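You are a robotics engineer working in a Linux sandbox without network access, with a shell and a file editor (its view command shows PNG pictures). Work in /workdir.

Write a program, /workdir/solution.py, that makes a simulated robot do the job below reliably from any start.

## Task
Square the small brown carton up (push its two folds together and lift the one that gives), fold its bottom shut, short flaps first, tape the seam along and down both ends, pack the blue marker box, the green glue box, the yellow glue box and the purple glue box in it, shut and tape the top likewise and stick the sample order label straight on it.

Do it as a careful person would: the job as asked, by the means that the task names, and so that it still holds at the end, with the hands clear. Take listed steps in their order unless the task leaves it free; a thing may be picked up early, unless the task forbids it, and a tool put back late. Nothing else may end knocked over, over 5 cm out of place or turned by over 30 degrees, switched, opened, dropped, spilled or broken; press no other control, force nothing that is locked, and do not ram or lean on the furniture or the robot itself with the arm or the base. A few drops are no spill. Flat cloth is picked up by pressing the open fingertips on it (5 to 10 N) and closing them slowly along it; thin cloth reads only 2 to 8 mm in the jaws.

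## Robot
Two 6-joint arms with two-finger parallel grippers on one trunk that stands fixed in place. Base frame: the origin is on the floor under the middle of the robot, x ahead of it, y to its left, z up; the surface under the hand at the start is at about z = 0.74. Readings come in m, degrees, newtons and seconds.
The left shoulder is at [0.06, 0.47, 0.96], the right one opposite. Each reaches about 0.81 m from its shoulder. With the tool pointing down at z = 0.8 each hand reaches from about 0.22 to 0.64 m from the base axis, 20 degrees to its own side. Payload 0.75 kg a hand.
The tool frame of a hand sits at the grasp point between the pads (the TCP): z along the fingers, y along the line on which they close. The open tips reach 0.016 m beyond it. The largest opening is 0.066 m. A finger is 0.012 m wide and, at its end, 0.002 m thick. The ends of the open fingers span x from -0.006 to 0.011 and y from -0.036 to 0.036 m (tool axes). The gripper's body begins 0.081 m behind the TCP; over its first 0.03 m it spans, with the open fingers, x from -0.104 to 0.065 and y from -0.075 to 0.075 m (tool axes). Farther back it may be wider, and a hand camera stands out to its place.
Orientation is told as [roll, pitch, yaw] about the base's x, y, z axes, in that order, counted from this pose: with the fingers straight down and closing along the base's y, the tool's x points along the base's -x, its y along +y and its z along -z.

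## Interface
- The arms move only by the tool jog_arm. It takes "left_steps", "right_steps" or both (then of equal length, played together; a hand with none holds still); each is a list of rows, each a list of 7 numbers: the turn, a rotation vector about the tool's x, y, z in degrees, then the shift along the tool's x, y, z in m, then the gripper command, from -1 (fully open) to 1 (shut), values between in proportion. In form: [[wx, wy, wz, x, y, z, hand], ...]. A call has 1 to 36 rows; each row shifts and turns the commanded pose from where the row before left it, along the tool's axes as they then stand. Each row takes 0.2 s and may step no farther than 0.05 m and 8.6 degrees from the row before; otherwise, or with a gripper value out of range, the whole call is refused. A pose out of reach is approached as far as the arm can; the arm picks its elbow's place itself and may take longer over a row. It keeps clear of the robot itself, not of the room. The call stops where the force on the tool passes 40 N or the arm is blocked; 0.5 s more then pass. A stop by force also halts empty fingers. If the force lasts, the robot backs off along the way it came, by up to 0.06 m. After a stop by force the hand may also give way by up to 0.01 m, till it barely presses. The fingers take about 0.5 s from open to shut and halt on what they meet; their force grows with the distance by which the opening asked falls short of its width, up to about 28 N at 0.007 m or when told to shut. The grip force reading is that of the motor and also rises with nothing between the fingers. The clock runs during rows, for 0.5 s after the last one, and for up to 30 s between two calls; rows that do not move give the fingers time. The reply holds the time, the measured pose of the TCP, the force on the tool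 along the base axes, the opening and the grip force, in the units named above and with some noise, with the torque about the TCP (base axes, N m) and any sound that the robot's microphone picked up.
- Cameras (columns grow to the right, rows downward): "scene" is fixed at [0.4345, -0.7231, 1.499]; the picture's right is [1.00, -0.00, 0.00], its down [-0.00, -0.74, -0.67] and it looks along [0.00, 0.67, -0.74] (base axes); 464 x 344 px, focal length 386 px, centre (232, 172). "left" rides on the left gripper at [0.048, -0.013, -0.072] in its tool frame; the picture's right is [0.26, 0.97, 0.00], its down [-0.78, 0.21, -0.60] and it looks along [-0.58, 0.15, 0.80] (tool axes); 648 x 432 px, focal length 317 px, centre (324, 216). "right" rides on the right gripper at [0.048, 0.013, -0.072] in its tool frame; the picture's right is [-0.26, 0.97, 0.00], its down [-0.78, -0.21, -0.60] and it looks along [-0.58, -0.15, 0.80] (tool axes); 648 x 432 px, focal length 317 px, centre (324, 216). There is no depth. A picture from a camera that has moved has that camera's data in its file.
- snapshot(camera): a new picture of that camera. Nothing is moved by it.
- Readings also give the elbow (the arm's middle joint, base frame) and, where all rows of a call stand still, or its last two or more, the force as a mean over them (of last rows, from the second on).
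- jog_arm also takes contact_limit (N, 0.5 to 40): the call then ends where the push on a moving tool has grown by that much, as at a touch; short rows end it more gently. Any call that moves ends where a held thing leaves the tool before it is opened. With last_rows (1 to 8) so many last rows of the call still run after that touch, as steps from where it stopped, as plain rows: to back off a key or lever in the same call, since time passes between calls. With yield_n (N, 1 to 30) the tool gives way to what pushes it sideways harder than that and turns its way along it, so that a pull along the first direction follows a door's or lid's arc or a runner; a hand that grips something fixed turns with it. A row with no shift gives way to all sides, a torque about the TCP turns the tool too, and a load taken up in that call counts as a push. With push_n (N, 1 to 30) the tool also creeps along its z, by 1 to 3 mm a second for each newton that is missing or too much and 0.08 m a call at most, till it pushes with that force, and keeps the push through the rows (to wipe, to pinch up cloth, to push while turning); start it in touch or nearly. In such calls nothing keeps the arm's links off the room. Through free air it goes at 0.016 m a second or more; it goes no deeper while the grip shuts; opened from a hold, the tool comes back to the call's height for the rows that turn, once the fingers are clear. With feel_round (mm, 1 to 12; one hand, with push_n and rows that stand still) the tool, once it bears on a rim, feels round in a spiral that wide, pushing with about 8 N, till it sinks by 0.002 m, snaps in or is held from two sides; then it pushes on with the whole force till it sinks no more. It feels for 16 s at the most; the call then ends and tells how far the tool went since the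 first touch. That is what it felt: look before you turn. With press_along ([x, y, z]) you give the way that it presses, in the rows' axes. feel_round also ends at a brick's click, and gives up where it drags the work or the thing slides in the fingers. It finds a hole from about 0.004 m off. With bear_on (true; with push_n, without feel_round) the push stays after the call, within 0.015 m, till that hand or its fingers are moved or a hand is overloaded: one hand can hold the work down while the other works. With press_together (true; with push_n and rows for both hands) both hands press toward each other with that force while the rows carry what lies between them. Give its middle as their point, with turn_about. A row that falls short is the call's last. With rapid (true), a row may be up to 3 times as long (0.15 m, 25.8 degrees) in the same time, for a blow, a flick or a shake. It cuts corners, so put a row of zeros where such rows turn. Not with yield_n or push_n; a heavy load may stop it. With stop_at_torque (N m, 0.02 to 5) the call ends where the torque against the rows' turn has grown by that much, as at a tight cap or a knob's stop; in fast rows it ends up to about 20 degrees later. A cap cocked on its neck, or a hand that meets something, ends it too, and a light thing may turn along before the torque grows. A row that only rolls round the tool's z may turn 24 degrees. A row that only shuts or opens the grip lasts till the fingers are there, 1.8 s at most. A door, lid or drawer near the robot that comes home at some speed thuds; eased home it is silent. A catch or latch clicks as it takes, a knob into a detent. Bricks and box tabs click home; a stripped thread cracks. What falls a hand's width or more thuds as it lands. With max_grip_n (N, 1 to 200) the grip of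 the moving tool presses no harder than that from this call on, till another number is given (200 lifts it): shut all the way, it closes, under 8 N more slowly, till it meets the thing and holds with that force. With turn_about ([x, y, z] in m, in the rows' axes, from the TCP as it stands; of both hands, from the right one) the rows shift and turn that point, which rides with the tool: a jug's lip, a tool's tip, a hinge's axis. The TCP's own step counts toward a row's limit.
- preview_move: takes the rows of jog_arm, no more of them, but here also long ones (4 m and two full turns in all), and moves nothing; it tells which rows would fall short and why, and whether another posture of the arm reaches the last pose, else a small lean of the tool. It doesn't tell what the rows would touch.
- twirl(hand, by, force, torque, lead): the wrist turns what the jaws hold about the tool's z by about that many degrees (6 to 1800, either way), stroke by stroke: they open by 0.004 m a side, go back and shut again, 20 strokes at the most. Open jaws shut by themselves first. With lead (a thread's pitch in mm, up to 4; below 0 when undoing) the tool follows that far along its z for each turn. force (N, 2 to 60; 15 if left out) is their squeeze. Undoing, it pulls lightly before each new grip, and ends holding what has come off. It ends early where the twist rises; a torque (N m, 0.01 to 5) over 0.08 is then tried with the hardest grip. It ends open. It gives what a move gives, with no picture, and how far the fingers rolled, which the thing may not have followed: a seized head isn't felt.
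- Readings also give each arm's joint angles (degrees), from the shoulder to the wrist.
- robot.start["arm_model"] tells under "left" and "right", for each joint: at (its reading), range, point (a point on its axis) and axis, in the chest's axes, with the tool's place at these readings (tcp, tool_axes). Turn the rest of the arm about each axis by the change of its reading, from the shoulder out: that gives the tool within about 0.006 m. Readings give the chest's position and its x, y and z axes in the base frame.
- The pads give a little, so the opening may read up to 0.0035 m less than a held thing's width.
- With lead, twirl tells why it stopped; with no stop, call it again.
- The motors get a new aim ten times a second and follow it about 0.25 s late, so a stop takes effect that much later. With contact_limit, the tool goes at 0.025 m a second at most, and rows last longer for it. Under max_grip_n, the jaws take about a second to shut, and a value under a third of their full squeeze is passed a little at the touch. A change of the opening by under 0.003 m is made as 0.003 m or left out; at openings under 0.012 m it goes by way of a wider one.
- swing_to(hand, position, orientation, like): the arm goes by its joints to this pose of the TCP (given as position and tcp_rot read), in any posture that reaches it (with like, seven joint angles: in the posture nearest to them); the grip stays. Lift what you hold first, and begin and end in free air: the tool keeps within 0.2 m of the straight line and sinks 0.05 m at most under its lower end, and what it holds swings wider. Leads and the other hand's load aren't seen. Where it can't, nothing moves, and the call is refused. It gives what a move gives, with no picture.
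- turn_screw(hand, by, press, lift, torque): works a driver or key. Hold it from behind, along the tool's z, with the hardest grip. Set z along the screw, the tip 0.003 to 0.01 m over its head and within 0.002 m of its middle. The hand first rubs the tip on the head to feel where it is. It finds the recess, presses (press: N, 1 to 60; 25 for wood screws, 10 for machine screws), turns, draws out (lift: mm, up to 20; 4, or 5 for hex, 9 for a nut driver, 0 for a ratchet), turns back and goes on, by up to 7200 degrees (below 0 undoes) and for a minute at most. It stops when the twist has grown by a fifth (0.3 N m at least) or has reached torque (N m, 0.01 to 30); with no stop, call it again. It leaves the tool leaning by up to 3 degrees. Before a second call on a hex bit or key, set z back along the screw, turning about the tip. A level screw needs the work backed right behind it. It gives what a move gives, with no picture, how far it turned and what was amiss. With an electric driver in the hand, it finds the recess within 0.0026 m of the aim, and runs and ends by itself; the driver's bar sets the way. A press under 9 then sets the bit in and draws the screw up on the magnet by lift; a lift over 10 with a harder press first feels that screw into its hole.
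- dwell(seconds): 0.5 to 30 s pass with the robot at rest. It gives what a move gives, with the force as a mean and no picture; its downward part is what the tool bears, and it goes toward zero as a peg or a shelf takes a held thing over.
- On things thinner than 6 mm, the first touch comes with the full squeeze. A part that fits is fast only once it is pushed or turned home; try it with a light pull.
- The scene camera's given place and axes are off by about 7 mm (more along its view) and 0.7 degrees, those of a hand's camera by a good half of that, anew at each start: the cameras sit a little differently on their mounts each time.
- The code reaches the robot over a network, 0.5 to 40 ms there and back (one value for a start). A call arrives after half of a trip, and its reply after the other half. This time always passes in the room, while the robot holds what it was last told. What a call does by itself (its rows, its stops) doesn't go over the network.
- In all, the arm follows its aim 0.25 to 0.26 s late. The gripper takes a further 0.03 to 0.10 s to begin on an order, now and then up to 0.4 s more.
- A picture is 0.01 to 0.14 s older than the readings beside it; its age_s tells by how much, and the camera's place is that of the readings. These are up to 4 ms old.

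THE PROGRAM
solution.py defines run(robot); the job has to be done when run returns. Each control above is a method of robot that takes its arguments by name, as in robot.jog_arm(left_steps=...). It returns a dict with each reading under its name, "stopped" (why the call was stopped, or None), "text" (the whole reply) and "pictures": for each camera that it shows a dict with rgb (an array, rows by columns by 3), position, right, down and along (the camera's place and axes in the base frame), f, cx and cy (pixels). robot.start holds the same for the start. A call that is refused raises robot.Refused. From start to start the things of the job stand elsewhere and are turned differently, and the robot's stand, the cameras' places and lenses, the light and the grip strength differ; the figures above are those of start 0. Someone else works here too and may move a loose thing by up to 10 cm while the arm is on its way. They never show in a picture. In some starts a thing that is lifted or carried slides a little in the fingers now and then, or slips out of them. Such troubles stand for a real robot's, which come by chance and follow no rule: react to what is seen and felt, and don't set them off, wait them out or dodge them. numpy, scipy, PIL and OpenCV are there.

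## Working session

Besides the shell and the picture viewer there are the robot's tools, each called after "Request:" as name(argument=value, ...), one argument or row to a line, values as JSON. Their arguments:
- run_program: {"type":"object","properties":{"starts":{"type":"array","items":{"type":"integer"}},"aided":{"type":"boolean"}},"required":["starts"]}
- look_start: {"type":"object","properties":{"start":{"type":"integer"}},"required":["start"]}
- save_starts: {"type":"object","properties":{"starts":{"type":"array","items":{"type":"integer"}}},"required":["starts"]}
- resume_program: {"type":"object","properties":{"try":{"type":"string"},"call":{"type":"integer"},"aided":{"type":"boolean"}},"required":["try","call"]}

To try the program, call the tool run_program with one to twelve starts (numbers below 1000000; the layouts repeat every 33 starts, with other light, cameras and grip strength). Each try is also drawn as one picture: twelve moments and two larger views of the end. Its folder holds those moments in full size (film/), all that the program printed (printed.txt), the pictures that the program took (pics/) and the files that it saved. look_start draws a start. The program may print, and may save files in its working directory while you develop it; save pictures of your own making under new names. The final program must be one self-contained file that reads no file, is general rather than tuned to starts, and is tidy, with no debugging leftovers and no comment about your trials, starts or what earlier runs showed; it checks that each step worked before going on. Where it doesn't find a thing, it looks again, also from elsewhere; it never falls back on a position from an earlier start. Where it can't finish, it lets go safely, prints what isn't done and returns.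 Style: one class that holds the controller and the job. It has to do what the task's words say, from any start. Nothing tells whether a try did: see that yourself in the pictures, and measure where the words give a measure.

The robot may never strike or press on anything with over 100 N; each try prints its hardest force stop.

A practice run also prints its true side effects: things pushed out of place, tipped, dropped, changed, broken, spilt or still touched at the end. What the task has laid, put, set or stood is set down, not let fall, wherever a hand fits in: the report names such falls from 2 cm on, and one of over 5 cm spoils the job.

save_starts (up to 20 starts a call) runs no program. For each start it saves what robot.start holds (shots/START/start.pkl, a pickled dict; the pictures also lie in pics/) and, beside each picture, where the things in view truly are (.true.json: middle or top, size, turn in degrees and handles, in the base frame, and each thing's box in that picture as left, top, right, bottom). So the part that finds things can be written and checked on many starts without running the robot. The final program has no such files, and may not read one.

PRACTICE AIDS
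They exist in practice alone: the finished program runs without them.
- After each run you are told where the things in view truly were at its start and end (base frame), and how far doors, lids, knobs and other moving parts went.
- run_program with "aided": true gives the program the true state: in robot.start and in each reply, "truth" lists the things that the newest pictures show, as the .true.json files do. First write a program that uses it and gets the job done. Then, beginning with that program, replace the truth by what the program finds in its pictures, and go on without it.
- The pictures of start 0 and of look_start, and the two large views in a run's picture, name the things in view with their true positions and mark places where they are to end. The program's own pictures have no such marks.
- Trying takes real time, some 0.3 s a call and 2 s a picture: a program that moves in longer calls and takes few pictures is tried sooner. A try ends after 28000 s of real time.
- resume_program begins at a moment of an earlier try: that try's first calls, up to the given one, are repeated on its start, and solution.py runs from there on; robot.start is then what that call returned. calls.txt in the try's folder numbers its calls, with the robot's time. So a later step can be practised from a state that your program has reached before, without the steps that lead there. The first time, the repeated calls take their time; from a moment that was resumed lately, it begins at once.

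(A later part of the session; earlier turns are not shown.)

```bash
cd /workdir && ls src && cat src/60_tape.py
```

```text
00_head.py
05_math.py
06_solid.py
07_calibration.py
08_vision.py
10_motion.py
20_plan.py
30_see.py
40_boxes.py
50_carton.py
60_tape.py
70_label.py
80_job.py
99_run.py

    # ---- The tape

    def take_gun(self):
        """Take the gun by its handle, at a slant at which the butt comes to rest on the hand."""
        def action(slant, turn):
            def at(z):
                return {RIGHT: shifted(resting('gun', self.place['gun']) @ gun_grasp(slant, turn), z * Z)}

            self.gap[RIGHT] = .05
            self.reach(at(.07))
            self.confirm('gun', RIGHT)
            self.move(at(.04))
            self.settle(RIGHT)
            self.confirm('gun', RIGHT)
            self.probe(at(0))
            self.settle(RIGHT)
            self.grip({RIGHT: 0})
            self.expect(abs(self.opening(RIGHT) - .023) < .006, 'the gun is not in the fingers')
            self.hold_gun(inverse(gun_grasp(54)), bulk=False)
            del self.world['gun']
            self.move(at(.08 + .2 * sin(54 - slant)), speed=.05)
            self.hold_gun(self.held[RIGHT].pose)

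        if not self.held[RIGHT]:
            self.perform(action, product(SLANTS, (0, 9, -9)), [RIGHT], ['gun', 'table'])

    def hold_gun(self, T, bulk=True):
        """Note how the gun sits in the hand. On its way up from its place or down to it, its bulk is known to fit."""
        points = np.vstack([beads(solid) for solid in gun_solids(T)]) if bulk else carry(T, [(.02, 0, 0)])
        self.held[RIGHT] = SimpleNamespace(name='gun', pose=T, points=points, width=.024, mass=.4, tip=carry(T, ROLLER))

    def show_gun(self, yaw):
        """Hold the gun up before both cameras, to see where its roller is."""
        T, self.gap[LEFT] = flat_pose(.43, -.15, yaw, 1.08), OPEN
        self.reach({RIGHT: T @ inverse(self.held[RIGHT].pose)})
        self.travel({LEFT: self.vantage(LEFT, carry(T, .05 * X), T[:3, :3] @ (0, .24, .17))})
        self.expect(self.inspect(RIGHT, HANDS, .008, 2, 2), 'the gun is not to be made out in the hand')

    def return_gun(self):
        """Lay the gun down where it was at the start."""
        def action(slant, farther, turn):
            figures = self.home['gun'] + (farther, 0, turn)
            low = resting('gun', figures) @ gun_grasp(slant)
            self.reach({RIGHT: shifted(low, (.09 + .2 * sin(54 - slant)) * Z)})
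            self.hold_gun(self.held[RIGHT].pose, bulk=False)
            self.move({RIGHT: shifted(low, (.02 + .2 * sin(54 - slant)) * Z)})
            self.move({RIGHT: low}, speed=.03)
            self.held[RIGHT] = None
            self.note('gun', figures)
            self.require(lambda: not (farther or turn) or self.nearness('gun', ['table']) > .004, 'the gun would touch something')
            self.grip({RIGHT: .05})
            self.shift({RIGHT: .07 * Z})

        if self.held[RIGHT] or norm((self.place['gun'] - self.home['gun']) * [1, 1, .002]) > .042:
            self.take_gun()
            self.park(LEFT)
            self.perform(action, product(SLANTS, (0, .015, .025), (0, 9, -9)), [RIGHT], ['gun', 'table'])
            self.watch('gun', [RIGHT])

    def stroke(self):
        """Roll the tape up the far end, along the seam and down the near end, while the left hand holds the flaps."""
        def gun(x, z, rise, y=0.):
            R = np.column_stack([ry(rise) @ X, ry(rise) @ Z, -Y])
            return {RIGHT: top @ pose((x, y, z) - R @ ROLLER, R) @ inverse(self.held[RIGHT].pose)}

        def over(z, x=-.06, y=0.):
            return {LEFT: top @ tips(np.array([x, y, z]), pointing(X, 30))}

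        def beside(z, y=.06):
            return {LEFT: top @ corner(np.array([.04, y, z]), pointing(-Y, 40))}

        top, self.gap[LEFT] = self.rim() @ pose(.002 * Z), OPEN
        along, force = top[:3, 0], min(9 + self.tries, 13)
        self.reach({**over(.15), **gun(.165, -.015, 78)})
        self.confirm('carton')
        self.move(over(.06))
        self.move(over(.004), speed=.05)
        self.press({LEFT: -18 * Z})
        self.foresee(self.stance, self.place['carton'], 90, 100)
        self.move(gun(.15, -.034, 80), speed=.08)
        self.settle(RIGHT)
        self.heard = ''
        self.move(gun(.135, -.034, 80), speed=.03)
        self.press({RIGHT: 4 * Z - force * along})
        self.move(gun(.135 - self.follow(RIGHT, -along), -.004, 76), speed=.03)
        self.move(gun(.135, .012, 74), gun(.131, .022, 72), speed=.03, pushes={RIGHT: 4 * Z})
        self.listen('rip', 'the tape does not take on the far end')
        self.settle(RIGHT, tolerance=.003)
        self.move(gun(.11, .022, 72), speed=.03, pushes={RIGHT: -2 * along})
        self.move(gun(.108, .012, 72), speed=.02, pushes={RIGHT: -9 * Z - 2 * along})
        self.move(gun(.055, .012, 72), speed=.04)
        self.press({RIGHT: -11 * Z})
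        self.move(over(.02, -.075), pushes={LEFT: 0 * Z})
        self.move(over(.04, -.09, .1), beside(.04, .1), beside(.02))
        self.move(beside(.002), speed=.04, pushes={LEFT: -15 * Z})
        self.move(gun(-.06, .012, 60), gun(-.12, .012, 50), speed=.05, pushes={RIGHT: -9 * Z - along})
        self.move(gun(-.143, .01, 45), speed=.03, pushes={RIGHT: -2 * along})
        self.settle(RIGHT, tolerance=.003)
        self.expect('snap' not in self.heard, 'the tape has torn on the seam')
        self.listen('rip', 'the tape does not run along the seam')
        self.move(gun(-.143, -.008, 42), speed=.03, pushes={RIGHT: -3 * Z})
        self.move(gun(-.135, -.01, 40), speed=.02, pushes={RIGHT: force * along - 3 * Z})
        self.move(gun(-.135, -.03, 38), speed=.03)
        self.listen('rip', 'the tape does not take on the near end')
        self.move(gun(-.16, -.026, 45), speed=.04, pushes={RIGHT: 0 * Z})
        self.move(gun(-.175, .01, 55), gun(-.19, .05, 55, -.06), speed=.04)
        for _ in range(2):
            if not self.rehearsal and 'snap' not in self.heard:
                self.shift({RIGHT: .04 * (Z - Y)}, speed=.04)
        self.listen('snap', 'the tape has not come off the gun')
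        self.move(beside(.06), pushes={LEFT: 0 * Z})

    def tape(self):
        self.park(LEFT)
        self.take_gun()
        self.perform(self.show_gun, [(20,), (0,), (40,)], [RIGHT])
        self.perform(self.stroke, touching=['carton'])
        self.watch('carton')
        self.expect(self.place['carton'][[4, 6]].min() > 75, 'the tape does not hold the flaps')
```

```bash
cd /workdir && cat src/00_head.py src/05_math.py src/80_job.py src/99_run.py; cat mk.py
```

```text
"""Square up a carton, tape its bottom, pack four boxes, tape its top and label it."""
from collections import Counter
from contextlib import suppress
from functools import partial
from itertools import combinations, product
from types import SimpleNamespace

import cv2
import numpy as np
from scipy.optimize import least_squares
from scipy.sparse import csgraph
from scipy.spatial.transform import Rotation

X, Y, Z = np.eye(3)
HANDS = LEFT, RIGHT = 'left', 'right'
SIDE, OTHER = {LEFT: 1., RIGHT: -1.}, {LEFT: RIGHT, RIGHT: LEFT}
TABLE = .74
TRIES = 8

# The arms. Angles are in degrees, lengths in metres.
SHOULDER = {h: np.array([.06, .47 * SIDE[h], .96]) for h in HANDS}
JOINT_SIGN = {LEFT: np.array([-1., 1, 1, -1, 1, -1]), RIGHT: np.ones(6)}
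JOINT_MIN = np.array([-175., -104, 2, -175, -105, -175])
JOINT_MAX = np.array([175., 70, 178, 175, 126, 175])
UPPER_ARM, FOREARM, HAND_LENGTH = np.array([.0595, 0, .3]), .3, .2
TOOL_DOWN = np.diag([-1., 1, -1])
FRICTION = np.array([.19, .98, .40, .16, .20, .20])
SAG = np.array([0, .27, .10, .45, .30, 0])
ARM_MASSES, SHOULDER_TORQUE = np.array([1.26, 1.18, .485]), 14.
OPEN, TIP = .066, .016
GIVE = np.array([.29, .15, .13, .7, .45, 3.6])

# Spheres that fill a hand, in the tool's axes: x, y, z, radius, and the jaw that they ride on.
HAND_SPHERES = np.array([(0, jaw * y, z, r, jaw) for jaw in (-1, 1) for y, z, r in (
    (.001, .011, .005), (.004, -.003, .009), (.008, -.022, .015), (.013, -.052, .024))]
    + [(0, y, -.093, .023, 0) for y in (-.058, -.02, .02, .058)]
    + [(.042, y, -.094, .024, 0) for y in (-.012, .012)]
    + [(x, 0, -.125, .033, 0) for x in (-.045, -.083)] + [(0, 0, z, .037, 0) for z in (-.13, -.17, -.21)])
MOUNTS = np.array([SHOULDER[h] - .11 * Z for h in HANDS]), np.full(2, .12)
CUBE = np.array(list(product((-.5, .5), repeat=3)))

# Postures that show the table from many sides, and the spread of each arm's errors.
SURVEY = np.array([[-8., 3, 81, 29, 105, 50], [-35, -27, 154, 85, 57, 115], [-42, -41, 138, 83, 70, 122],
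                   [-14, 25, 68, 87, 106, 68], [31, 14, 68, 33, 109, 40], [29, 36, 66, 5, 71, -92],
                   [65, 12, 87, -58, 88, -87], [65, -38, 139, -91, 22, -133], [70, -8, 130, -121, 30, -111],
                   [68, -18, 132, -41, 45, -3], [13, -13, 100, 14, 88, 13]])
SPREAD = np.array([1.5, .7, .7, 4, 2, 3, .003, .003, .003, .4, .4, .01, .004, .004, .004, .4, .4, .4])
REST = np.array([13., -13, 90, 0, 88, 13])

# The things. The carton's length, width and height are those between its creases.
LENGTH, WIDTH, HEIGHT, BOARD = .24, .17, .101, .0035
LONG_FLAP, SHORT_FLAP = .087, .082
BOXES = {'yellow': (.11, .053, .028), 'purple': (.11, .053, .028), 'green': (.102, .042, .042), 'blue': (.14, .04, .04)}
LABEL, DROOP, FEEDER, FEEDER_TOP = (.114, .076, .0005), 13, (.12, .118, .075), .816
ROLLER, SLANTS = np.array([.1415, -.0505, 0]), (50, 42, 34, 28, 22, 14, 6)
EMPTY = SimpleNamespace(points=np.zeros((1, 3)), width=0, mass=0, tip=TIP * Z)

# Where the carton is best shut and best packed.
SEALING, FILLING = np.array([.37, -.05, -20]), np.array([.38, .025, -25])

# For each box: its place and yaw in the carton, its roll, the tool's tilt, and by how much the fingers open to let it go.
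PACKING = {'yellow': ((0, .04, 0), 0, 18, 0, .006), 'purple': ((.045, -.03, 0), -90, 0, 22, .006),
           'green': ((-.011, -.028, 0), -90, 0, 22, .005), 'blue': ((-.01, -.006, .041), -90, 0, 22, .02)}

# After each box: between which marks along the carton the middles of boxes must lie, for the next box and the short flaps.
MARKS = {'yellow': [('yellow', -.008, .008)], 'purple': [('purple', .038, .058)],
         'green': [('purple', .02, .039), ('green', -.024, 0)], 'blue': [('blue', -.014, .003)]}

# The stages of the carton, with the angles of its walls, long flaps and short flaps, and how far they may be off in each stance.
STAGES = [('flat', 2, 0, 0), ('lying', 25, 0, 0), ('lying', 50, 0, 0), ('lying', 85, 0, 0),
          *((stance, 90, *flaps) for stance in ('upended', 'upright') for flaps in ((0, 0), (0, 100), (52, 100), (90, 100)))]
LOOSENESS = {'flat': [.01] * 5, 'lying': [10, 3, 3, 3, 3], 'upended': [3, 15, 15, 15, 15], 'upright': [.5, 15, 15, 15, 15]}

# Colours: least and most hue, and least saturation.
COLOURS = {'brown': (15, 47, .2), 'orange': (12, 42, .42), 'yellow': (43, 70, .22), 'green': (120, 180, .23),
           'purple': (250, 330, .14), 'blue': (200, 240, .35), 'table': (180, 225, .13)}
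CELL = .005
GRID = np.stack(np.meshgrid(np.arange(.1, 1.05, CELL), np.arange(-.75, .75, CELL), indexing='ij'), -1)


class Trouble(Exception):
    """A step did not work."""


# ---- Geometry


def sin(a):
    return np.sin(np.radians(a))


def cos(a):
    return np.cos(np.radians(a))


def atan(y, x):
    return np.degrees(np.arctan2(y, x))


def wrap(a, period=360.):
    return (a + period / 2) % period - period / 2


def norm(v):
    return np.sqrt(np.sum(np.square(v), axis=-1))


def unit(v):
    return np.asarray(v, float) / (norm(v)[..., None] + 1e-12)


def spin(axis, a):
    R, i, j = np.zeros(np.shape(a) + (3, 3)), (axis + 1) % 3, (axis + 2) % 3
    R[..., axis, axis], R[..., i, i], R[..., j, i] = 1, cos(a), sin(a)
    R[..., j, j], R[..., i, j] = R[..., i, i], -R[..., j, i]
    return R


rx, ry, rz = (partial(spin, axis) for axis in range(3))


def rot(vector):
    return cv2.Rodrigues(np.radians(vector))[0]


def rotvec(R):
    return np.degrees(cv2.Rodrigues(R)[0].ravel())


def frame(z, x):
    """The axes whose z is given and whose x is as near as can be to the given one."""
    z = unit(z)
    x = unit(np.asarray(x, float) - z * np.dot(x, z))
    return np.column_stack([x, np.cross(z, x), z])


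def pose(p=(0, 0, 0), R=np.eye(3)):
    T = np.zeros(R.shape[:-2] + (4, 4))
    T[..., :3, :3], T[..., :3, 3], T[..., 3, 3] = R, p, 1
    return T


def screw(figures):
    """A pose from a shift and a rotation vector."""
    return pose(figures[:3], rot(figures[3:]))


def flat_pose(x, y, yaw, z=TABLE):
    return pose([x, y, z], rz(yaw))


def heading(T):
    return atan(T[1, 0], T[0, 0])


def inverse(T):
    return pose(-T[:3, :3].T @ T[:3, 3], T[:3, :3].T)


def carry(T, points):
    points = np.asarray(points, float)
    return points @ T[..., :3, :3].swapaxes(-1, -2) + (T[..., None, :3, 3] if points.ndim > 1 else T[..., :3, 3])


def shifted(T, step):
    return pose(T[:3, 3] + step, T[:3, :3])


def turned(T, vector, about):
    R = rot(vector)
    return pose(about - R @ about, R) @ T


def blend(A, B, t):
    return pose(A[:3, 3] + t * (B[:3, 3] - A[:3, 3]), A[:3, :3] @ rot(t * rotvec(A[:3, :3].T @ B[:3, :3])))


def apart(A, B):
    return norm(A[:3, 3] - B[:3, 3]), norm(rotvec(A[:3, :3].T @ B[:3, :3]))


def pointing(way, tilt):
    """The tool's axes when it points down, tilted toward a level direction, with the camera underneath."""
    return frame(way * sin(tilt) - Z * cos(tilt), -way * cos(tilt) - Z * sin(tilt))


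def tips(p, R):
    """The tool's pose with the ends of its fingers at a point."""
    return pose(p - R[:, 2] * TIP, R)


def corner(p, R):
    """The tool's pose with the front corners of its fingers at a point."""
    return tips(p + R[:, 0] * .006, R)


# ---- The arms


def arm_model(hand, errors=np.zeros(18)):
    """An arm with errors in the zeros of its joints, in the mount of its shoulder and in that of its camera."""
    return SimpleNamespace(sign=JOINT_SIGN[hand], zero=errors[:6], lens=screw(errors[12:]),
                           base=shifted(screw(errors[6:12]), SHOULDER[hand]))


def chain(arm, q):
    """The tool's pose, the joints' axes and a point on each of them, for one posture or many."""
    q = np.moveaxis((q + arm.zero) * arm.sign, -1, 0)
    waist = arm.base[:3, :3] @ rz(q[0])
    upper, fore = waist @ ry(q[1]), waist @ ry(q[1] + q[2])
    rolled = fore @ rz(q[3])
    tool = rolled @ ry(q[4]) @ rz(q[5])
    elbow = arm.base[:3, 3] + upper @ UPPER_ARM
    shoulder, wrist = np.broadcast_to(arm.base[:3, 3], elbow.shape), elbow + fore[..., 2] * FOREARM
    axes = np.stack([waist[..., 2], waist[..., 1], waist[..., 1], fore[..., 2], rolled[..., 1], tool[..., 2]], -2)
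    return (pose(wrist + tool[..., 2] * HAND_LENGTH, tool), axes * arm.sign[:, None],
            np.stack([shoulder] * 2 + [elbow] + [wrist] * 3, -2))


def forward(arm, q):
    return chain(arm, q)[0]


def postures(arm, T):
    """Both postures, with the elbow up, for one pose of the tool or many. Those out of reach hold NaN."""
    T = inverse(arm.base) @ T
    x, y, z = np.moveaxis(T[..., :3, 3] - T[..., :3, 2] * HAND_LENGTH, -1, 0)
    upper, offset = norm(UPPER_ARM), atan(UPPER_ARM[0], UPPER_ARM[2])
    c = (x * x + y * y + z * z - upper ** 2 - FOREARM ** 2) / (2 * upper * FOREARM)
    bend = np.degrees(np.arccos(np.where(np.abs(c) < 1, c, np.nan)))
    q1, q3 = atan(y, x), bend + offset
    q2 = atan(np.hypot(x, y), z) - atan(FOREARM * sin(bend), upper + FOREARM * c) - offset
    M = (rz(q1) @ ry(q2 + q3)).swapaxes(-1, -2) @ T[..., :3, :3]
    q = np.stack([q1, q2, q3, atan(M[..., 1, 2], M[..., 0, 2]), atan(norm(M[..., :2, 2]), M[..., 2, 2]),
                  atan(M[..., 2, 1], -M[..., 2, 0])], -1)
    return wrap(np.array([q, q * [1, 1, 1, 1, -1, 1] + [0, 0, 0, 180, 0, 180]]) * arm.sign - arm.zero)


def leeway(q):
    """How many degrees a posture keeps from the joints' ends and from the stretched arm."""
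    return np.nan_to_num(np.minimum(np.minimum(q - JOINT_MIN, JOINT_MAX - q).min(-1), (q[..., 2] - 11) / 4), nan=-1)


def nearest_posture(arm, T, q):
    return min((p for p in postures(arm, T) if leeway(p) > 0), key=lambda p: np.abs(p - q).sum(), default=None)

    # ---- The job

    def steps(self):
        sealing, filling = partial(self.handily, SEALING), partial(self.handily, FILLING)
        return {'look over the table': self.survey,
                'make room': self.make_room,
                'square the carton up': self.square,
                'stand it on its top': self.upend,
                'fold the short bottom flaps': self.crease,
                'fold the long bottom flaps': partial(sealing, self.fold),
                'tape the bottom': partial(sealing, self.tape),
                'put the gun down': self.return_gun,
                'turn the carton over': partial(filling, self.turn_over),
                'spread the top flaps': partial(filling, self.flare),
                **{f'pack the {name} box': partial(filling, partial(self.pack, name)) for name in BOXES},
                'fold the short top flaps': partial(sealing, self.crease),
                'fold the long top flaps': partial(sealing, self.fold),
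                'tape the top': partial(sealing, self.tape),
                'put the gun back': self.return_gun,
                'stick the label on': partial(filling, self.label),
                'rub the label down': partial(filling, self.rub_label),
                'take the hands away': partial(self.park, *HANDS)}

    def withdraw(self):
        """Take the hands off the work. What has slipped out of them lies somewhere below."""
        for hand, held in self.held.items():
            self.push[hand] = np.zeros(3)
            if held and abs(self.opening(hand) - held.width) > .007:
                T, self.held[hand] = self.tool(hand) @ held.pose, None
                self.note(held.name, [*T[:2, 3], heading(T)])
                self.doubtful.add(held.name)
        for hand in HANDS:
            with suppress(Trouble):
                self.grip({hand: 0 if self.held[hand] else max(self.gap[hand], min(OPEN, self.opening(hand) + .02))}, None)
        for hand, (back, up) in product(HANDS, ((.02, .015), (0, .04), (0, .04))):
            if self.clearance(hand, self.goal[hand]) < .06:
                with suppress(Trouble):
                    self.shift({hand: up * Z - back * self.target(hand)[:3, 2]}, speed=.06)

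    def attempt(self, title, step):
        """Do a step. After trouble, take the hands away, look again at the things concerned and start it over."""
        self.doubtful, self.alarms, self.failures = set(), set(), Counter()
        for self.tries in range(TRIES):
            try:
                for name in sorted(self.doubtful & set(self.place) & set(self.world)):
                    self.watch(name)
                    self.doubtful.remove(name)
                step()
                return True
            except Trouble as trouble:
                print(f'Trying to {title}: {trouble}')
                self.withdraw()
        return False

    def free_hands(self):
        if self.held[LEFT]:
            self.put_aside(self.held[LEFT].name)
        if self.held[RIGHT] and self.held[RIGHT].name == 'gun':
            self.return_gun()
        if self.held[RIGHT]:
            self.grip({RIGHT: OPEN})
            self.held[RIGHT] = None

    def give_up(self):
        """Put down what the hands hold, and take them away."""
        for step in self.free_hands, partial(self.park, *HANDS):
            self.attempt('clear up', step)

    def work(self):
        steps = self.steps()
        for k, (title, step) in enumerate(steps.items()):
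            if not self.attempt(title, step):
                self.give_up()
                print('Not done:', '; '.join(list(steps)[k:]))
                return
        print('The carton is packed, taped and labelled.')


def run(robot):
    Packer(robot).work()
"""mk.py final | lib | dev [from=RUN:STEP] [last=K] [v=K,K] [ex=FILE] [film=0] [keep=1]"""
import sys,pickle,base64,glob
src=''.join(open(f).read() for f in sorted(glob.glob('/workdir/src/[0-8]*.py')))
if sys.argv[1]=='final':
    open('/workdir/solution.py','w').write(src+open('/workdir/src/99_run.py').read());sys.exit()
open('/workdir/lib.py','w').write(src)
if sys.argv[1]=='lib': sys.exit()
o=dict(a.split('=') for a in sys.argv[2:]);st=None;first=0
if 'from' in o:
    r,k=o['from'].split(':');first=int(k);d=glob.glob(f'/workdir/runs/{r}*' if '_' not in r else f'/workdir/runs/{r}')[0]
    e=pickle.load(open(d+'/log.pkl','rb'))['states'][first];st=base64.b64encode(pickle.dumps(e));print('resume',d,'call',e[0])
open('/workdir/solution.py','w').write(src+open('/workdir/dev.py').read()+f"STATE={st!r}\nFIRST,LAST,VERBOSE,FILM,KEEP={first},{o.get('last',99)},[{o.get('v','')}],{o.get('film',1)},{o.get('keep',0)}\nTRIES={o.get('tries',3)};LENIENT={o.get('lenient',0)}\n"+(open(o['ex']).read() if 'ex' in o else ''))
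```

```bash
cd /workdir && cat src/10_motion.py src/20_plan.py
```

```text
class Packer:
    """The controller and the job."""

    def __init__(self, robot):
        self.robot = robot
        self.reply = robot.start
        self.heard = ''
        self.tries = 0
        self.random = np.random.default_rng(0)

        # The arms: their models, what they were told, and what they hold and push.
        self.nominal = {h: arm_model(h) for h in HANDS}
        self.arm = dict(self.nominal)
        self.aim = {h: self.read(h) for h in HANDS}
        self.adrift = {h: True for h in HANDS}
        self.goal = {h: self.joints(h) for h in HANDS}
        self.lead = {h: np.zeros(6) for h in HANDS}
        self.trim = {h: np.zeros(6) for h in HANDS}
        self.gap = {h: OPEN for h in HANDS}
        self.push = {h: np.zeros(3) for h in HANDS}
        self.held = {h: None for h in HANDS}

        # Planning: whether motions are only thought through and need room to spare, the wrists' postures and what may be touched.
        self.rehearsal, self.wary = False, 0
        self.flip = {}
        self.touching = ()

        # The room: the figures of the things, and the cuboids that fill them and the furniture.
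        self.white, self.mount, self.lens = {}, {}, pose()
        self.stance = 'flat'
        self.place = {}
        self.world = {'table': [block([-1, -2, 0], [2, 2, TABLE])], 'stand': [block([-1, -.65, 0], [.182, .65, .838])],
                      'leaflet': leaflet_solids(np.zeros((0, 3)))}
        self.table = None
        self.zones = []
        self.home = {}
        self.doubtful, self.alarms, self.failures = set(), set(), Counter()

    # ---- Readings and motion

    def call(self, name, **arguments):
        """Call the robot. If it refuses or stops, go on from where the arms have got to."""
        if self.rehearsal:
            return None
        try:
            reply = getattr(self.robot, name)(**arguments)
        except self.robot.Refused as refusal:
            reply = {'text': '', 'stopped': str(refusal)}
        self.heard += ''.join(line for line in reply['text'].splitlines() if line.startswith('heard'))
        if 'left_position' in reply:
            self.reply = reply
        if reply['stopped'] or 'would meet' in reply['text']:
            self.adopt(*HANDS)
            raise Trouble(reply['stopped'] or 'the robot is in its own way')
        return reply

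    def expect(self, good, trouble):
        if not (good or self.rehearsal):
            raise Trouble(trouble)

    def require(self, test, trouble):
        """A condition that is only tested in a rehearsal."""
        if self.rehearsal and not test():
            raise Trouble(trouble)

    def listen(self, sound, trouble):
        """Expect a sound since the last time."""
        heard, self.heard = self.heard, ''
        self.expect(sound in heard, trouble)

    def read(self, hand):
        R = Rotation.from_euler('xyz', self.reply[hand + '_tcp_rot'], degrees=True).as_matrix() @ TOOL_DOWN
        return pose(self.reply[hand + '_position'], R)

    def joints(self, hand):
        return np.delete(self.reply[hand + '_joint angles'], 2)

    def target(self, hand):
        return forward(self.arm[hand], self.goal[hand])

    def tool(self, hand):
        """Where the tool truly is."""
        if self.rehearsal:
            return self.target(hand)
        q = self.joints(hand)
        return forward(self.arm[hand], q) @ inverse(forward(self.nominal[hand], q)) @ self.read(hand)

    def opening(self, hand):
        return self.reply[hand + '_finger_gap']

    def command(self, hand):
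        """The pose to ask for so that the arm gets to its goal despite friction, sag and load, and pushes as it should."""
        T, axes, origins = chain(self.arm[hand], self.goal[hand])
        held = self.held[hand] or EMPTY
        own, load, pushing = (np.sum(axes * np.cross(point - origins, force), axis=1) for point, force in (
            (origins[3] + .08 * T[:3, 2], 9.81 * Z), (carry(T, held.points.mean(0)), 9.81 * held.mass * Z),
            (carry(T, held.tip), self.push[hand])))
        q = self.goal[hand] + FRICTION * self.lead[hand] + self.trim[hand]
        return forward(self.nominal[hand], np.clip(q + SAG * own + GIVE * (load + pushing), JOINT_MIN + .1, JOINT_MAX - .1))

    def play(self, paths, hold=1, gaps=None, pushes=None, **options):
        """Follow lists of joint angles, one for each row, while the openings and the pushes go over to new ones."""
        if self.rehearsal:
            return self.imagine(paths, gaps or {})
        count = max(len(p) for p in paths.values()) + hold
        gaps = {h: (self.gap[h], (gaps or {}).get(h, self.gap[h])) for h in paths}
        pushes = {h: (self.push[h], (pushes or {}).get(h, self.push[h])) for h in paths}
        for first in range(0, count, 36):
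            steps = {}
            for hand, path in paths.items():
                rows = steps[hand + '_steps'] = []
                for k in range(first, min(first + 36, count)):
                    q = path[min(k, len(path) - 1)]
                    step, self.goal[hand] = q - self.goal[hand], q
                    share = min(1, (k + 1) / len(path))
                    self.gap[hand], self.push[hand] = (a + share * (b - a) for a, b in (gaps[hand], pushes[hand]))
                    self.lead[hand] = np.clip(self.lead[hand] + step / .06, -1, 1)
                    self.trim[hand] = self.trim[hand] * np.exp(-np.abs(step).max() / 15)
                    aim = self.command(hand)
                    far, turn = apart(self.aim[hand], aim)
                    aim = blend(self.aim[hand], aim, 1 / max(1, far / .0495, turn / 8.5))
                    row, self.aim[hand] = inverse(self.aim[hand]) @ aim, aim
                    shut = float(np.clip(1 - 2 * self.gap[hand] / OPEN, -1, 1))
                    rows.append([*rotvec(row[:3, :3]).tolist(), *row[:3, 3].tolist(), shut])
            self.call('jog_arm', **steps, **options)
        return None

    def adopt(self, *hands):
        for hand in hands:
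            self.goal[hand], self.lead[hand], self.trim[hand] = self.joints(hand), np.zeros(6), np.zeros(6)
            self.push[hand], self.adrift[hand] = np.zeros(3), True
            self.aim[hand] = self.command(hand)

    def move(self, *marks, speed=.12, turn=30., **options):
        """Take the tools along straight lines through marks, each of which has a pose for one hand or both."""
        poses = {h: [self.target(h)] for h in HANDS if any(h in mark for mark in marks)}
        for mark in marks:
            legs = {h: (way[-1], mark.get(h, way[-1])) for h, way in poses.items()}
            seconds = max(max(far / speed, angle / turn) for far, angle in (apart(*leg) for leg in legs.values()))
            rows = int(seconds / .2 - 1e-6) + 1
            for hand, way in poses.items():
                way += [blend(*legs[hand], (k + 1) / rows) for k in range(rows)]
        paths = {}
        for hand, way in poses.items():
            path = min(postures(self.arm[hand], np.array(way)), key=lambda q: np.abs(q[0] - self.goal[hand]).sum())
            if leeway(path[1:]).min() < 0 or np.abs(np.diff(path, axis=0)).max() > 30:
                raise Trouble(f'the {hand} arm cannot follow its way')
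            paths[hand] = path[1:]
        self.play(paths, **options)

    def probe(self, mark):
        """A slow move that should touch nothing, and stops if it does."""
        self.move(mark, speed=.025, contact_limit=min(16 + 4 * self.tries, 40))

    def shift(self, steps, **options):
        self.move({h: shifted(self.target(h), step) for h, step in steps.items()}, **options)

    def sweep(self, ends):
        """Take the arms to these postures by their joints. Where the wrist bends over to its other side, they pause while it is straight."""
        paths = {h: [self.goal[h]] for h in ends}
        for hand, end in ends.items():
            path, start, stops = paths[hand], self.goal[hand], [end]
            if start[4] * end[4] < 0:
                stops = [start + (end - start) * start[4] / (start - end)[4]] * 5 + stops
            for stop in stops:
                marks = forward(self.arm[hand], np.linspace(path[-1], stop, 9))
                far, angle = np.max([apart(a, b) for a, b in zip(marks, marks[1:])], axis=0) * 8
                rows = int(max(far / .04, angle / 7.5, np.abs(stop - path[-1]).max() / 9) * (1.5 if self.held[hand] else 1)) + 1
                path += list(np.linspace(path[-1], stop, rows + 1)[1:])
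        self.play({h: path[1:] for h, path in paths.items()})

    def settle(self, *hands, tolerance=.0015):
        """In free air, take out what is left between the goal and the arm."""
        for _ in range(3):
            off = [h for h in hands if apart(self.tool(h), self.target(h))[0] > tolerance]
            if not off:
                return
            for hand in off:
                q = nearest_posture(self.arm[hand], self.tool(hand), self.goal[hand])
                error = self.goal[hand] - (self.joints(hand) if q is None or abs(q[4]) < 15 else q)
                wrong = np.abs(error) > tolerance * np.array([45, 45, 60, 100, 100, 200])
                behind = np.sign(error) == np.sign(self.lead[hand])
                self.trim[hand] = self.trim[hand] + wrong * error * np.where(behind, 1, .5)
                self.lead[hand] = np.where(wrong, np.sign(error), self.lead[hand])
            self.play({h: [self.goal[h]] for h in off})

    def anchor(self, hand):
        """In free air, swing to the goal, which makes the robot's commanded pose known again."""
        aim = self.command(hand)
        angles = Rotation.from_matrix(aim[:3, :3] @ TOOL_DOWN).as_euler('xyz', degrees=True)
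        like = np.insert(self.goal[hand], 2, 0)
        self.call('swing_to', hand=hand, position=aim[:3, 3].tolist(), orientation=angles.tolist(), like=like.tolist())
        self.aim[hand], self.adrift[hand] = aim, False

    def grip(self, gaps, force=200):
        self.play({h: [self.goal[h]] for h in gaps}, hold=5, gaps=gaps, **{'max_grip_n': force} if force else {})

    def press(self, pushes):
        self.play({h: [self.goal[h]] * 4 for h in pushes}, pushes=pushes)

    def follow(self, hand, way):
        """Where a pushing hand has sunk in, go after it so that the push keeps up. Returns by how much."""
        total = 0
        for _ in range(2):
            more = min((self.tool(hand) - self.target(hand))[:3, 3] @ way - .004, .016 - total)
            if more > .002:
                self.shift({hand: more * way}, speed=.02)
                total += more
        return total

    # ---- Planning

    def body(self, hand, q):
        held = self.held[hand] or EMPTY
        return spheres(self.arm[hand], q, max(self.gap[hand], held.width), held.points)

    def solids(self, skip=()):
        return [solid for name, solids in self.world.items() if name not in skip for solid in solids]

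    def nearness(self, name, skip):
        """How far a thing stays from the others."""
        return distance(np.vstack([beads(part) for part in self.world[name]]), self.solids([name, *skip])).min()

    def clearance(self, hand, q, skip=()):
        """How far the arm stays from itself and from the things in the room."""
        centres, radii = self.body(hand, q)
        own = between((centres[..., :-11, :], radii[:-11]), (centres[..., -8:, :], radii[-8:]))
        mounts = between((centres[..., :-8, :], radii[:-8]), MOUNTS)
        return np.min([(distance(centres, self.solids(skip)) - radii).min(-1), own, mounts], 0)

    def spacing(self, q):
        """How far the two arms stay from the distance at which the robot would stop them."""
        return between(*(self.body(h, q[h]) for h in HANDS)) - .015

    def strength(self, hand, q):
        """How much of the shoulder's torque is left over, as a share of it."""
        T, axes, origins = chain(self.arm[hand], q)
        levers = np.stack([origins[..., 2, :], origins[..., 3, :], T[..., :3, 3]], -2) - origins[..., :1, :]
        weights = 9.81 * (ARM_MASSES + (self.held[hand] or EMPTY).mass * Z)
        return 1 - np.abs(np.sum(np.cross(weights @ levers, Z) * axes[..., 1, :], -1)) / SHOULDER_TORQUE

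    def imagine(self, paths, gaps):
        """Go through a motion in thought, and object if it comes too near to a joint's end or to anything."""
        count = max(len(path) for path in paths.values())
        q = {h: np.array(paths.get(h, [self.goal[h]])) for h in HANDS}
        q = {h: path[np.minimum(np.arange(count), len(path) - 1)] for h, path in q.items()}
        self.gap.update(gaps)
        for hand in paths:
            spare = leeway(q[hand]) - 2, np.abs(q[hand][:, 4]) - 8, 50 * self.strength(hand, q[hand])
            if np.min(spare) < 2 * self.wary:
                raise Trouble(f'the {hand} arm would come to its limits')
            if self.clearance(hand, q[hand], (*self.touching, *['table'] * bool(self.wary))).min() < .001 + .005 * self.wary:
                raise Trouble(f'the {hand} arm would touch something')
            self.goal[hand] = q[hand][-1]
        if self.spacing(q).min() < 0:
            raise Trouble('the arms would meet')

    def feasible(self, action, *variant):
        """Whether an action gets through its rehearsal."""
        state = vars(self)
        self.__dict__ = {key: value.copy() if isinstance(value, dict) else value for key, value in state.items()}
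        self.rehearsal = True
        try:
            action(*variant)
            return True
        except Trouble:
            return False
        finally:
            self.__dict__ = state

    def perform(self, action, variants=((),), hands=HANDS, touching=()):
        """Do the first feasible variant of an action, with the wrists either way round. What has failed twice comes last."""
        before, name = (self.flip, self.touching), getattr(action, 'func', action).__name__
        variants = sorted(enumerate(variants), key=lambda pair: self.failures[name, pair[0]] // 2)
        try:
            for (k, variant), flips in product(variants, product((0, 1), repeat=len(hands))):
                self.flip, self.touching = {**before[0], **dict(zip(hands, flips))}, touching
                if self.feasible(action, *variant):
                    self.doubtful = self.doubtful | set(touching)
                    self.failures[name, k] += 1
                    action(*variant)
                    self.failures[name, k] -= 1
                    return
            raise Trouble('the arms cannot get at it')
        finally:
            self.flip, self.touching = before

    def reach(self, mark):
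        """Bring the tools to these poses through free air."""
        ends = {h: postures(self.arm[h], T)[self.flip[h]] for h, T in mark.items()}
        if min(leeway(q) for q in ends.values()) < 0:
            raise Trouble('the place is out of reach')
        self.travel(ends)

    def park(self, *hands):
        self.travel({h: REST for h in hands})

    def route(self, hand, end, scatter):
        """Joint angles that lead to a posture past everything and the other arm, or None."""
        def room(q):
            return np.min([self.clearance(hand, q), self.spacing({**self.goal, hand: q}), .02 + self.strength(hand, q) / 3], 0)

        def free(a, b):
            q = np.linspace(a, b, int(np.abs(b - a).max() / 2) + 2)
            return (room(q) > np.minimum(.025, (at_ends + norm(q[:, None] - ends) / 2000).min(1) - .003)).all()

        arm, ends = self.arm[hand], np.array([self.goal[hand], end])
        at_ends = room(ends)
        if free(*ends):
            return [end]
        lifted = [nearest_posture(arm, shifted(T, far * way), q) for q, T in zip(ends, forward(arm, ends))
                  for far in (.04, .08, .14, .2) for way in (Z, -T[:3, 2], unit(Z - X + SIDE[hand] * Y))]
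        share = np.clip(self.random.uniform(-.3, 1.3, (400, 1)), 0, 1)
        spread = scatter * self.random.normal(size=(400, 6)) * self.random.random((400, 1)) * [35, 25, 25, 40, 30, 40]
        nodes = np.clip(ends[0] + share * (ends[1] - ends[0]) + spread, JOINT_MIN + 4, JOINT_MAX - 4)
        nodes = np.vstack([nodes, REST] + [q for q in lifted if q is not None])
        nodes = np.vstack([ends, nodes[(room(nodes) > .03) & (leeway(nodes) > 3) & (np.abs(nodes[:, 4]) > 14)]])
        cost = norm((nodes[:, None] - nodes) * [1.5, 1.5, 1.2, .7, .7, .5]) ** 1.1 + 15
        for _ in range(600):
            after = csgraph.dijkstra(cost, indices=1, return_predecessors=True)[1]
            path = [0]
            while path[-1] >= 0:
                path.append(after[path[-1]])
            if path[-2] != 1:
                break
            legs = sorted(zip(path, path[1:-1]), key=min)
            blocked = next(((a, b) for a, b in legs if not free(nodes[a], nodes[b])), None)
            if not blocked:
                return list(nodes[path[1:-1]])
            cost[blocked] = cost[blocked[::-1]] = 0
        return None

    def travel(self, ends):
        """Bring one arm or both to these postures through free air. An arm that is in the way goes to rest first."""
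        if self.rehearsal:
            return self.imagine({h: [q] for h, q in ends.items()}, {})
        for _ in range(6):
            todo = [(h, q) for h, q in ends.items() if np.abs(self.goal[h] - q).max() > .01]
            if not todo:
                return None
            aside = [(OTHER[h], REST) for h, _ in todo if np.abs(self.goal[OTHER[h]] - REST).max() > .01]
            ways = ((h, self.route(h, q, scatter)) for scatter in (1, 2, .5, 1.5) for h, q in todo + aside
                    if self.spacing({**self.goal, h: q}) > -.005)
            hand, way = next((found for found in ways if found[1]), (None, None))
            if not way:
                break
            for q in way:
                self.sweep({hand: q})
                if np.abs(self.joints(hand) - q).max() > 20:
                    self.adopt(hand)
                    break
            if self.adrift[hand] or apart(self.tool(hand), self.target(hand))[0] > .007:
                self.anchor(hand)
        raise Trouble('there is no free way for the arms')
```

```bash
cd /workdir && cat t_st.py; cat ex/n2.py; cat dev.py; cat ed.py
```

```text
import dry,re,lib,inspect,textwrap
from dry import *
src=textwrap.dedent(inspect.getsource(Packer.stroke))
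class E(D):
    def imagine(c,paths,gaps):
        D.imagine(c,paths,gaps)
        if RIGHT in paths:
            q=np.array(paths[RIGHT]);LOG.append((leeway(q).min(),np.abs(q[:,4]).min(),c.clearance(RIGHT,q,['carton','table']).min(),c.spacing({LEFT:c.goal[LEFT],RIGHT:q}).min(),q[-1]))
LOG=[]
for d in 0,8,14,20,26:
    s=src.replace('.01, 45)','.01, 45-%d*.7)'%d).replace('-.008, 42)','-.008, 42-%d)'%d).replace('-.01, 40)','-.01, 40-%d)'%d).replace('-.03, 38)','-.03, 38-%d)'%d).replace('-.026, 45)','-.026, 45-%d)'%d)
    g=dict(vars(lib));exec(s,g);E.stroke=g['stroke']
    for stance in 'upended','upright':
      for pl in (.37,-.05,-20),(.385,-.05,-20):
        c=E(18);c.world={k:v for k,v in c.world.items() if k in('table','stand')};c.foresee(stance,np.array(pl),52,100);c.touching=['carton'];c.hold_gun(inverse(gun_grasp(54)));c.gap[RIGHT]=0
        c.flip={LEFT:0,RIGHT:0};WHY.clear();LOG.clear();ok=c.feasible(c.stroke);A=np.array([l[:4] for l in LOG[-7:]])
        print(d,stance,pl[0],ok,A.min(0),LOG[-3][4].round(),[(SRC[w[0]-1].strip()[:30],w[1]) for w in WHY])
# log the roller at every move of the stroke
VERBOSE=[6,16]


import pickle,base64,traceback,time
np.set_printoptions(precision=3,suppress=True,linewidth=200)
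_out=open('out.txt','w')
def print(*a): _out.write(' '.join(str(x) for x in a)[:400 if 'Trying' not in a[0] else 130]+'\n');_out.flush()
def I(v): return '('+','.join(str(int(round(x))) for x in v)+')'
LOG=SimpleNamespace(n=0,T={},states={},views=[],step=0,calls=[],film=[],fits=[])
def true_place(T,n,stance):
    try:
        if n=='carton':
            P={k[19:]:t for k,t in T.items() if k.startswith('small brown carton')};t=P['']
            if stance=='flat': return np.r_[(np.array(t['centre'])+rz(t['yaw'])@X*.085)[:2],t['yaw']]
            W={k:np.array(P[k+' wall']['centre']) for k in('left','right','back') if k+' wall' in P};o=np.array(t['centre'])
            if 'back' in W: return np.r_[((o+W['back'])/2)[:2],t['yaw']]
            return None
        t=[T[k] for k in T if {'label':'order label','gun':'tape gun','blue':'blue marker'}.get(n,n) in k][0]
        return np.r_[t['centre'][:2],t['yaw']+(90 if n=='label' else 0)]
    except (KeyError,IndexError): return None
class Dev(Packer):
    def call(s,name,**a):
        if s.rehearsal: return None
        s.robot.last={'text':'','stopped':'refused'}
        try: return Packer.call(s,name,**a)
        finally: s.log(name,s.robot.last)
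    def log(s,name,r):
        LOG.n+=1
        if name=='snapshot': LOG.now={t['name']:t for t in r.get('truth',[])};LOG.T.update(LOG.now)
        LOG.calls.append((LOG.n,name,{k:v for k,v in s.reply.items() if k not in('pictures','text','truth')},dict(s.goal)))
        if r.get('stopped'): print('STOP',LOG.n,r['stopped'][:110])
        if 'short by' in r['text']: print('SHORT',LOG.n,[l[:200] for l in r['text'].split('\n') if 'short by' in l])
        h=[l[:60] for l in r['text'].split('\n') if l.startswith('heard')]
        if h: print('   ',LOG.n,*h)
    def picture(s,hand):
        v=Packer.picture(s,hand)
        if LOG.step or KEEP: LOG.views.append(dict(vars(v),odds={},rgb=cv2.imencode('.png',v.rgb)[1],n=LOG.n,step=LOG.step,truth=LOG.now,tool={h:s.tool(h) for h in HANDS},place=dict(s.place),stance=s.stance,held=dict(s.held)))
        return v
    def recognise(s,name,views,within,*a):
        b=s.place.get(name);LOG.fits=[];ok=Packer.recognise(s,name,views,within,*a);f=s.place.get(name);t=true_place(LOG.T,name,s.stance)
        if (LOG.step and (within or name!='carton')) or not ok: print('  see',LOG.n,name,'' if ok else 'NOT',*([] if f is None else [I(np.r_[f[:2]*1e3,f[2:]]),'' if b is None else 'moved'+I(np.r_[(f-b)[:2]*1e3,f[2]-b[2]]),'' if t is None else 'err'+I(np.r_[(f[:2]-t[:2])*1e3,wrap(f[2]-t[2],180)])]),*['%.2f %d'%(x.share,x.count) for x in sorted(LOG.fits,key=lambda x:-x.share)[:2]],*[s.stance,len(LOG.fits)]*(len(LOG.fits)>1))
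        return ok
    def find_label(s):
        if s.rehearsal: return Packer.find_label(s)
        f=Packer.find_label(s);print('  label',None if f is None else I(f*[1e3,1e3,1]),'%.2f %d'%(LOG.fits[-1].share,LOG.fits[-1].count));return f
    def inspect(s,*h,**k):
        LOG.fits=[];ok=Packer.inspect(s,*h,**k)
        if LOG.fits:
            f=max(LOG.fits,key=lambda f:f.count*f.share);o='';t=LOG.T.get('blue tape gun')
            if t and s.held[h[0]].name=='gun':
                W=inverse(s.tool(RIGHT)@s.held[RIGHT].pose);a,b=carry(W,t['centre']),carry(W,t['handles'][0])-(-.094,-.017,0);o='true roller'+I((a+1.5*(a-b)*[0,1,1])*1e3)+' centre'+I(a*1e3)
            print('  inspect',LOG.n,I(f.figures*[1e3,1e3,1e3,1,1,1]),'%.2f %d'%(f.share,f.count),o)
        return ok
    def confirm(s,*a):
        try:
            LOG.fits=[];b=s.place[a[0]]
            try: return Packer.confirm(s,*a)
            finally:
                for f in LOG.fits: print('  conf',LOG.n,a[0],I((f.figures-b)[:3]*[1e3,1e3,1]),f.count,f.wrong)
        except Trouble as e:
            if not LENIENT: raise
            print('  (would stop)',e)
    def look_inside(s,n):
        if s.rehearsal: return Packer.look_inside(s,n)
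        u=9
        try: u=Packer.look_inside(s,n);return u
        finally:
            f=true_place(LOG.T,'carton','upright');o=f'  inside {n[0]}={u*1e3:.0f}'
            for b in BOXES:
                t=[t for k,t in LOG.now.items() if k.startswith(b) and 'box' in k]
                if t and f is not None and b not in s.world: f[2]=wrap(f[2],180);o+=' '+b[0]+I(np.r_[carry(inverse(flat_pose(*f)),t[0]['centre'])*1e3,wrap(t[0]['yaw']-f[2],180),t[0]['tilt']])
            print(o)
    def cstr(s):
        o=''
        for t in sorted(LOG.now.values(),key=lambda t:t['name']):
            n=t['name']
            if n=='small brown carton': o=f"B{I(np.array(t['centre'])*1e3)} y{t['yaw']:.0f} t{t['tilt']} "+o
            elif 'now' in t and (abs(t['now'])>2.5) and 'back wall' not in n and 'right wall' not in n: o+=''.join(w[0] for w in n.split()[3:] if w!='flap').upper()+f"{t['now']:.0f} "
        return o
    def tell(s,tag='',hands=HANDS,snap=True):
        if s.rehearsal: return
        if snap: LOG.film.append((LOG.n+1,LOG.step,cv2.imencode('.jpg',s.call('snapshot',camera='scene')['pictures']['scene']['rgb'])[1]))
        o=f'[{LOG.n}] {tag} '
        for h in hands: o+=f"{h[0].upper()}{I(s.tool(h)[:3,3]*1e3)} e{I((s.tool(h)-s.target(h))[:3,3]*1e3)} F{I(s.reply[h+'_ft_force'])} g{s.opening(h)*1e3:.0f}| "
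        if snap and getattr(s.held[RIGHT],'name','')=='gun' and RIGHT in hands and 'blue tape gun' in LOG.now:
            t=LOG.now['blue tape gun'];T=s.tool(RIGHT);y=T[:3,1]*np.sign(s.held[RIGHT].pose[1,1]);d=np.array(t['centre'])-t['handles'][0];x=unit(d-y*(d@y))
            G=pose(t['centre'],np.c_[x,y,np.cross(x,y)])@pose(R=rz(np.degrees(np.arcsin(d@y/norm(d))-np.arcsin(.017/norm(d)))));W=inverse(s.rim()@pose(.002*Z))
            o+='roller'+I(carry(W@G,ROLLER)*1e3)+' model'+I(carry(W@T@s.held[RIGHT].pose,ROLLER)*1e3)+' '
        print(o+(s.cstr() if snap else ''))
    def move(s,*marks,**o):
        try: Packer.move(s,*marks,**o)
        finally:
            if LOG.step in VERBOSE and not s.rehearsal: s.tell('',[h for h in HANDS if any(h in m for m in marks)])
    def follow(s,*a):
        f=Packer.follow(s,*a);s.tell(f'follow {f*1e3:.0f}',[RIGHT]);return f
    def route(s,h,end,k):
        c=s.clearance(h,end)
        if c<.012: print('  tight',h,'%.0f'%(c*1e3))
        return Packer.route(s,h,end,k)
    def perform(s,action,variants=((),),hands=HANDS,touching=()):
        def told(*v):
            a,w=(v[1].func,v[1].args) if v and isinstance(v[-1],partial) else (action,v)
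            if not s.rehearsal: print('  do',getattr(a,'__name__',None) or a.func.__name__,str([x if isinstance(x,(str,int)) else round(float(x),3) for x in w if np.isscalar(x)]),[s.flip[h] for h in hands])
            return action(*v)
        return Packer.perform(s,told,variants,hands,touching)
    def attempt(s,title,step):
        if title not in s.steps(): return Packer.attempt(s,title,step)
        k=list(s.steps()).index(title)
        if k<FIRST: return True

        LOG.step=k;LOG.states[k]=(LOG.n,pickle.dumps({k:v for k,v in vars(s).items() if k not in('robot','reply')}),pickle.dumps(LOG.T))
        if k>LAST: raise KeyboardInterrupt
        print(f'== {k} {title} n{LOG.n} t{s.reply["time"]:.0f}')
        try: return Packer.attempt(s,title,step)
        finally:
            if FILM: s.tell('end',[])
_fit=fit
def fit(*a,**k):
    f=_fit(*a,**k);LOG.fits.append(f);return f
class Proxy:
    def __init__(s,r): s.r=r;s.start=r.start;s.Refused=r.Refused
    def __getattr__(s,name):
        def f(**a): s.last=getattr(s.r,name)(**a);return s.last
        return f
def run(robot):
    c=Dev(Proxy(robot))
    if STATE:
        n,st,T=pickle.loads(base64.b64decode(STATE));LOG.n=n;vars(c).update(pickle.loads(st));LOG.T=pickle.loads(T);c.home=c.home or dict(c.place)
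    try: job(c)
    except KeyboardInterrupt: pass
    except Exception: _out.write(traceback.format_exc()[-700:])
    finally:
        print('time',c.reply['time'],'calls',LOG.n);pickle.dump(vars(LOG),open('log.pkl','wb'))
def job(c): c.work()
import os
os.chdir('/workdir')
def sub(f,a,b):
    import glob
    f=glob.glob(f'src/{f}*')[0] if f[0].isdigit() else f
    s=open(f).read();assert s.count(a)==1,(f,s.count(a),a);open(f,'w').write(s.replace(a,b,1))
```

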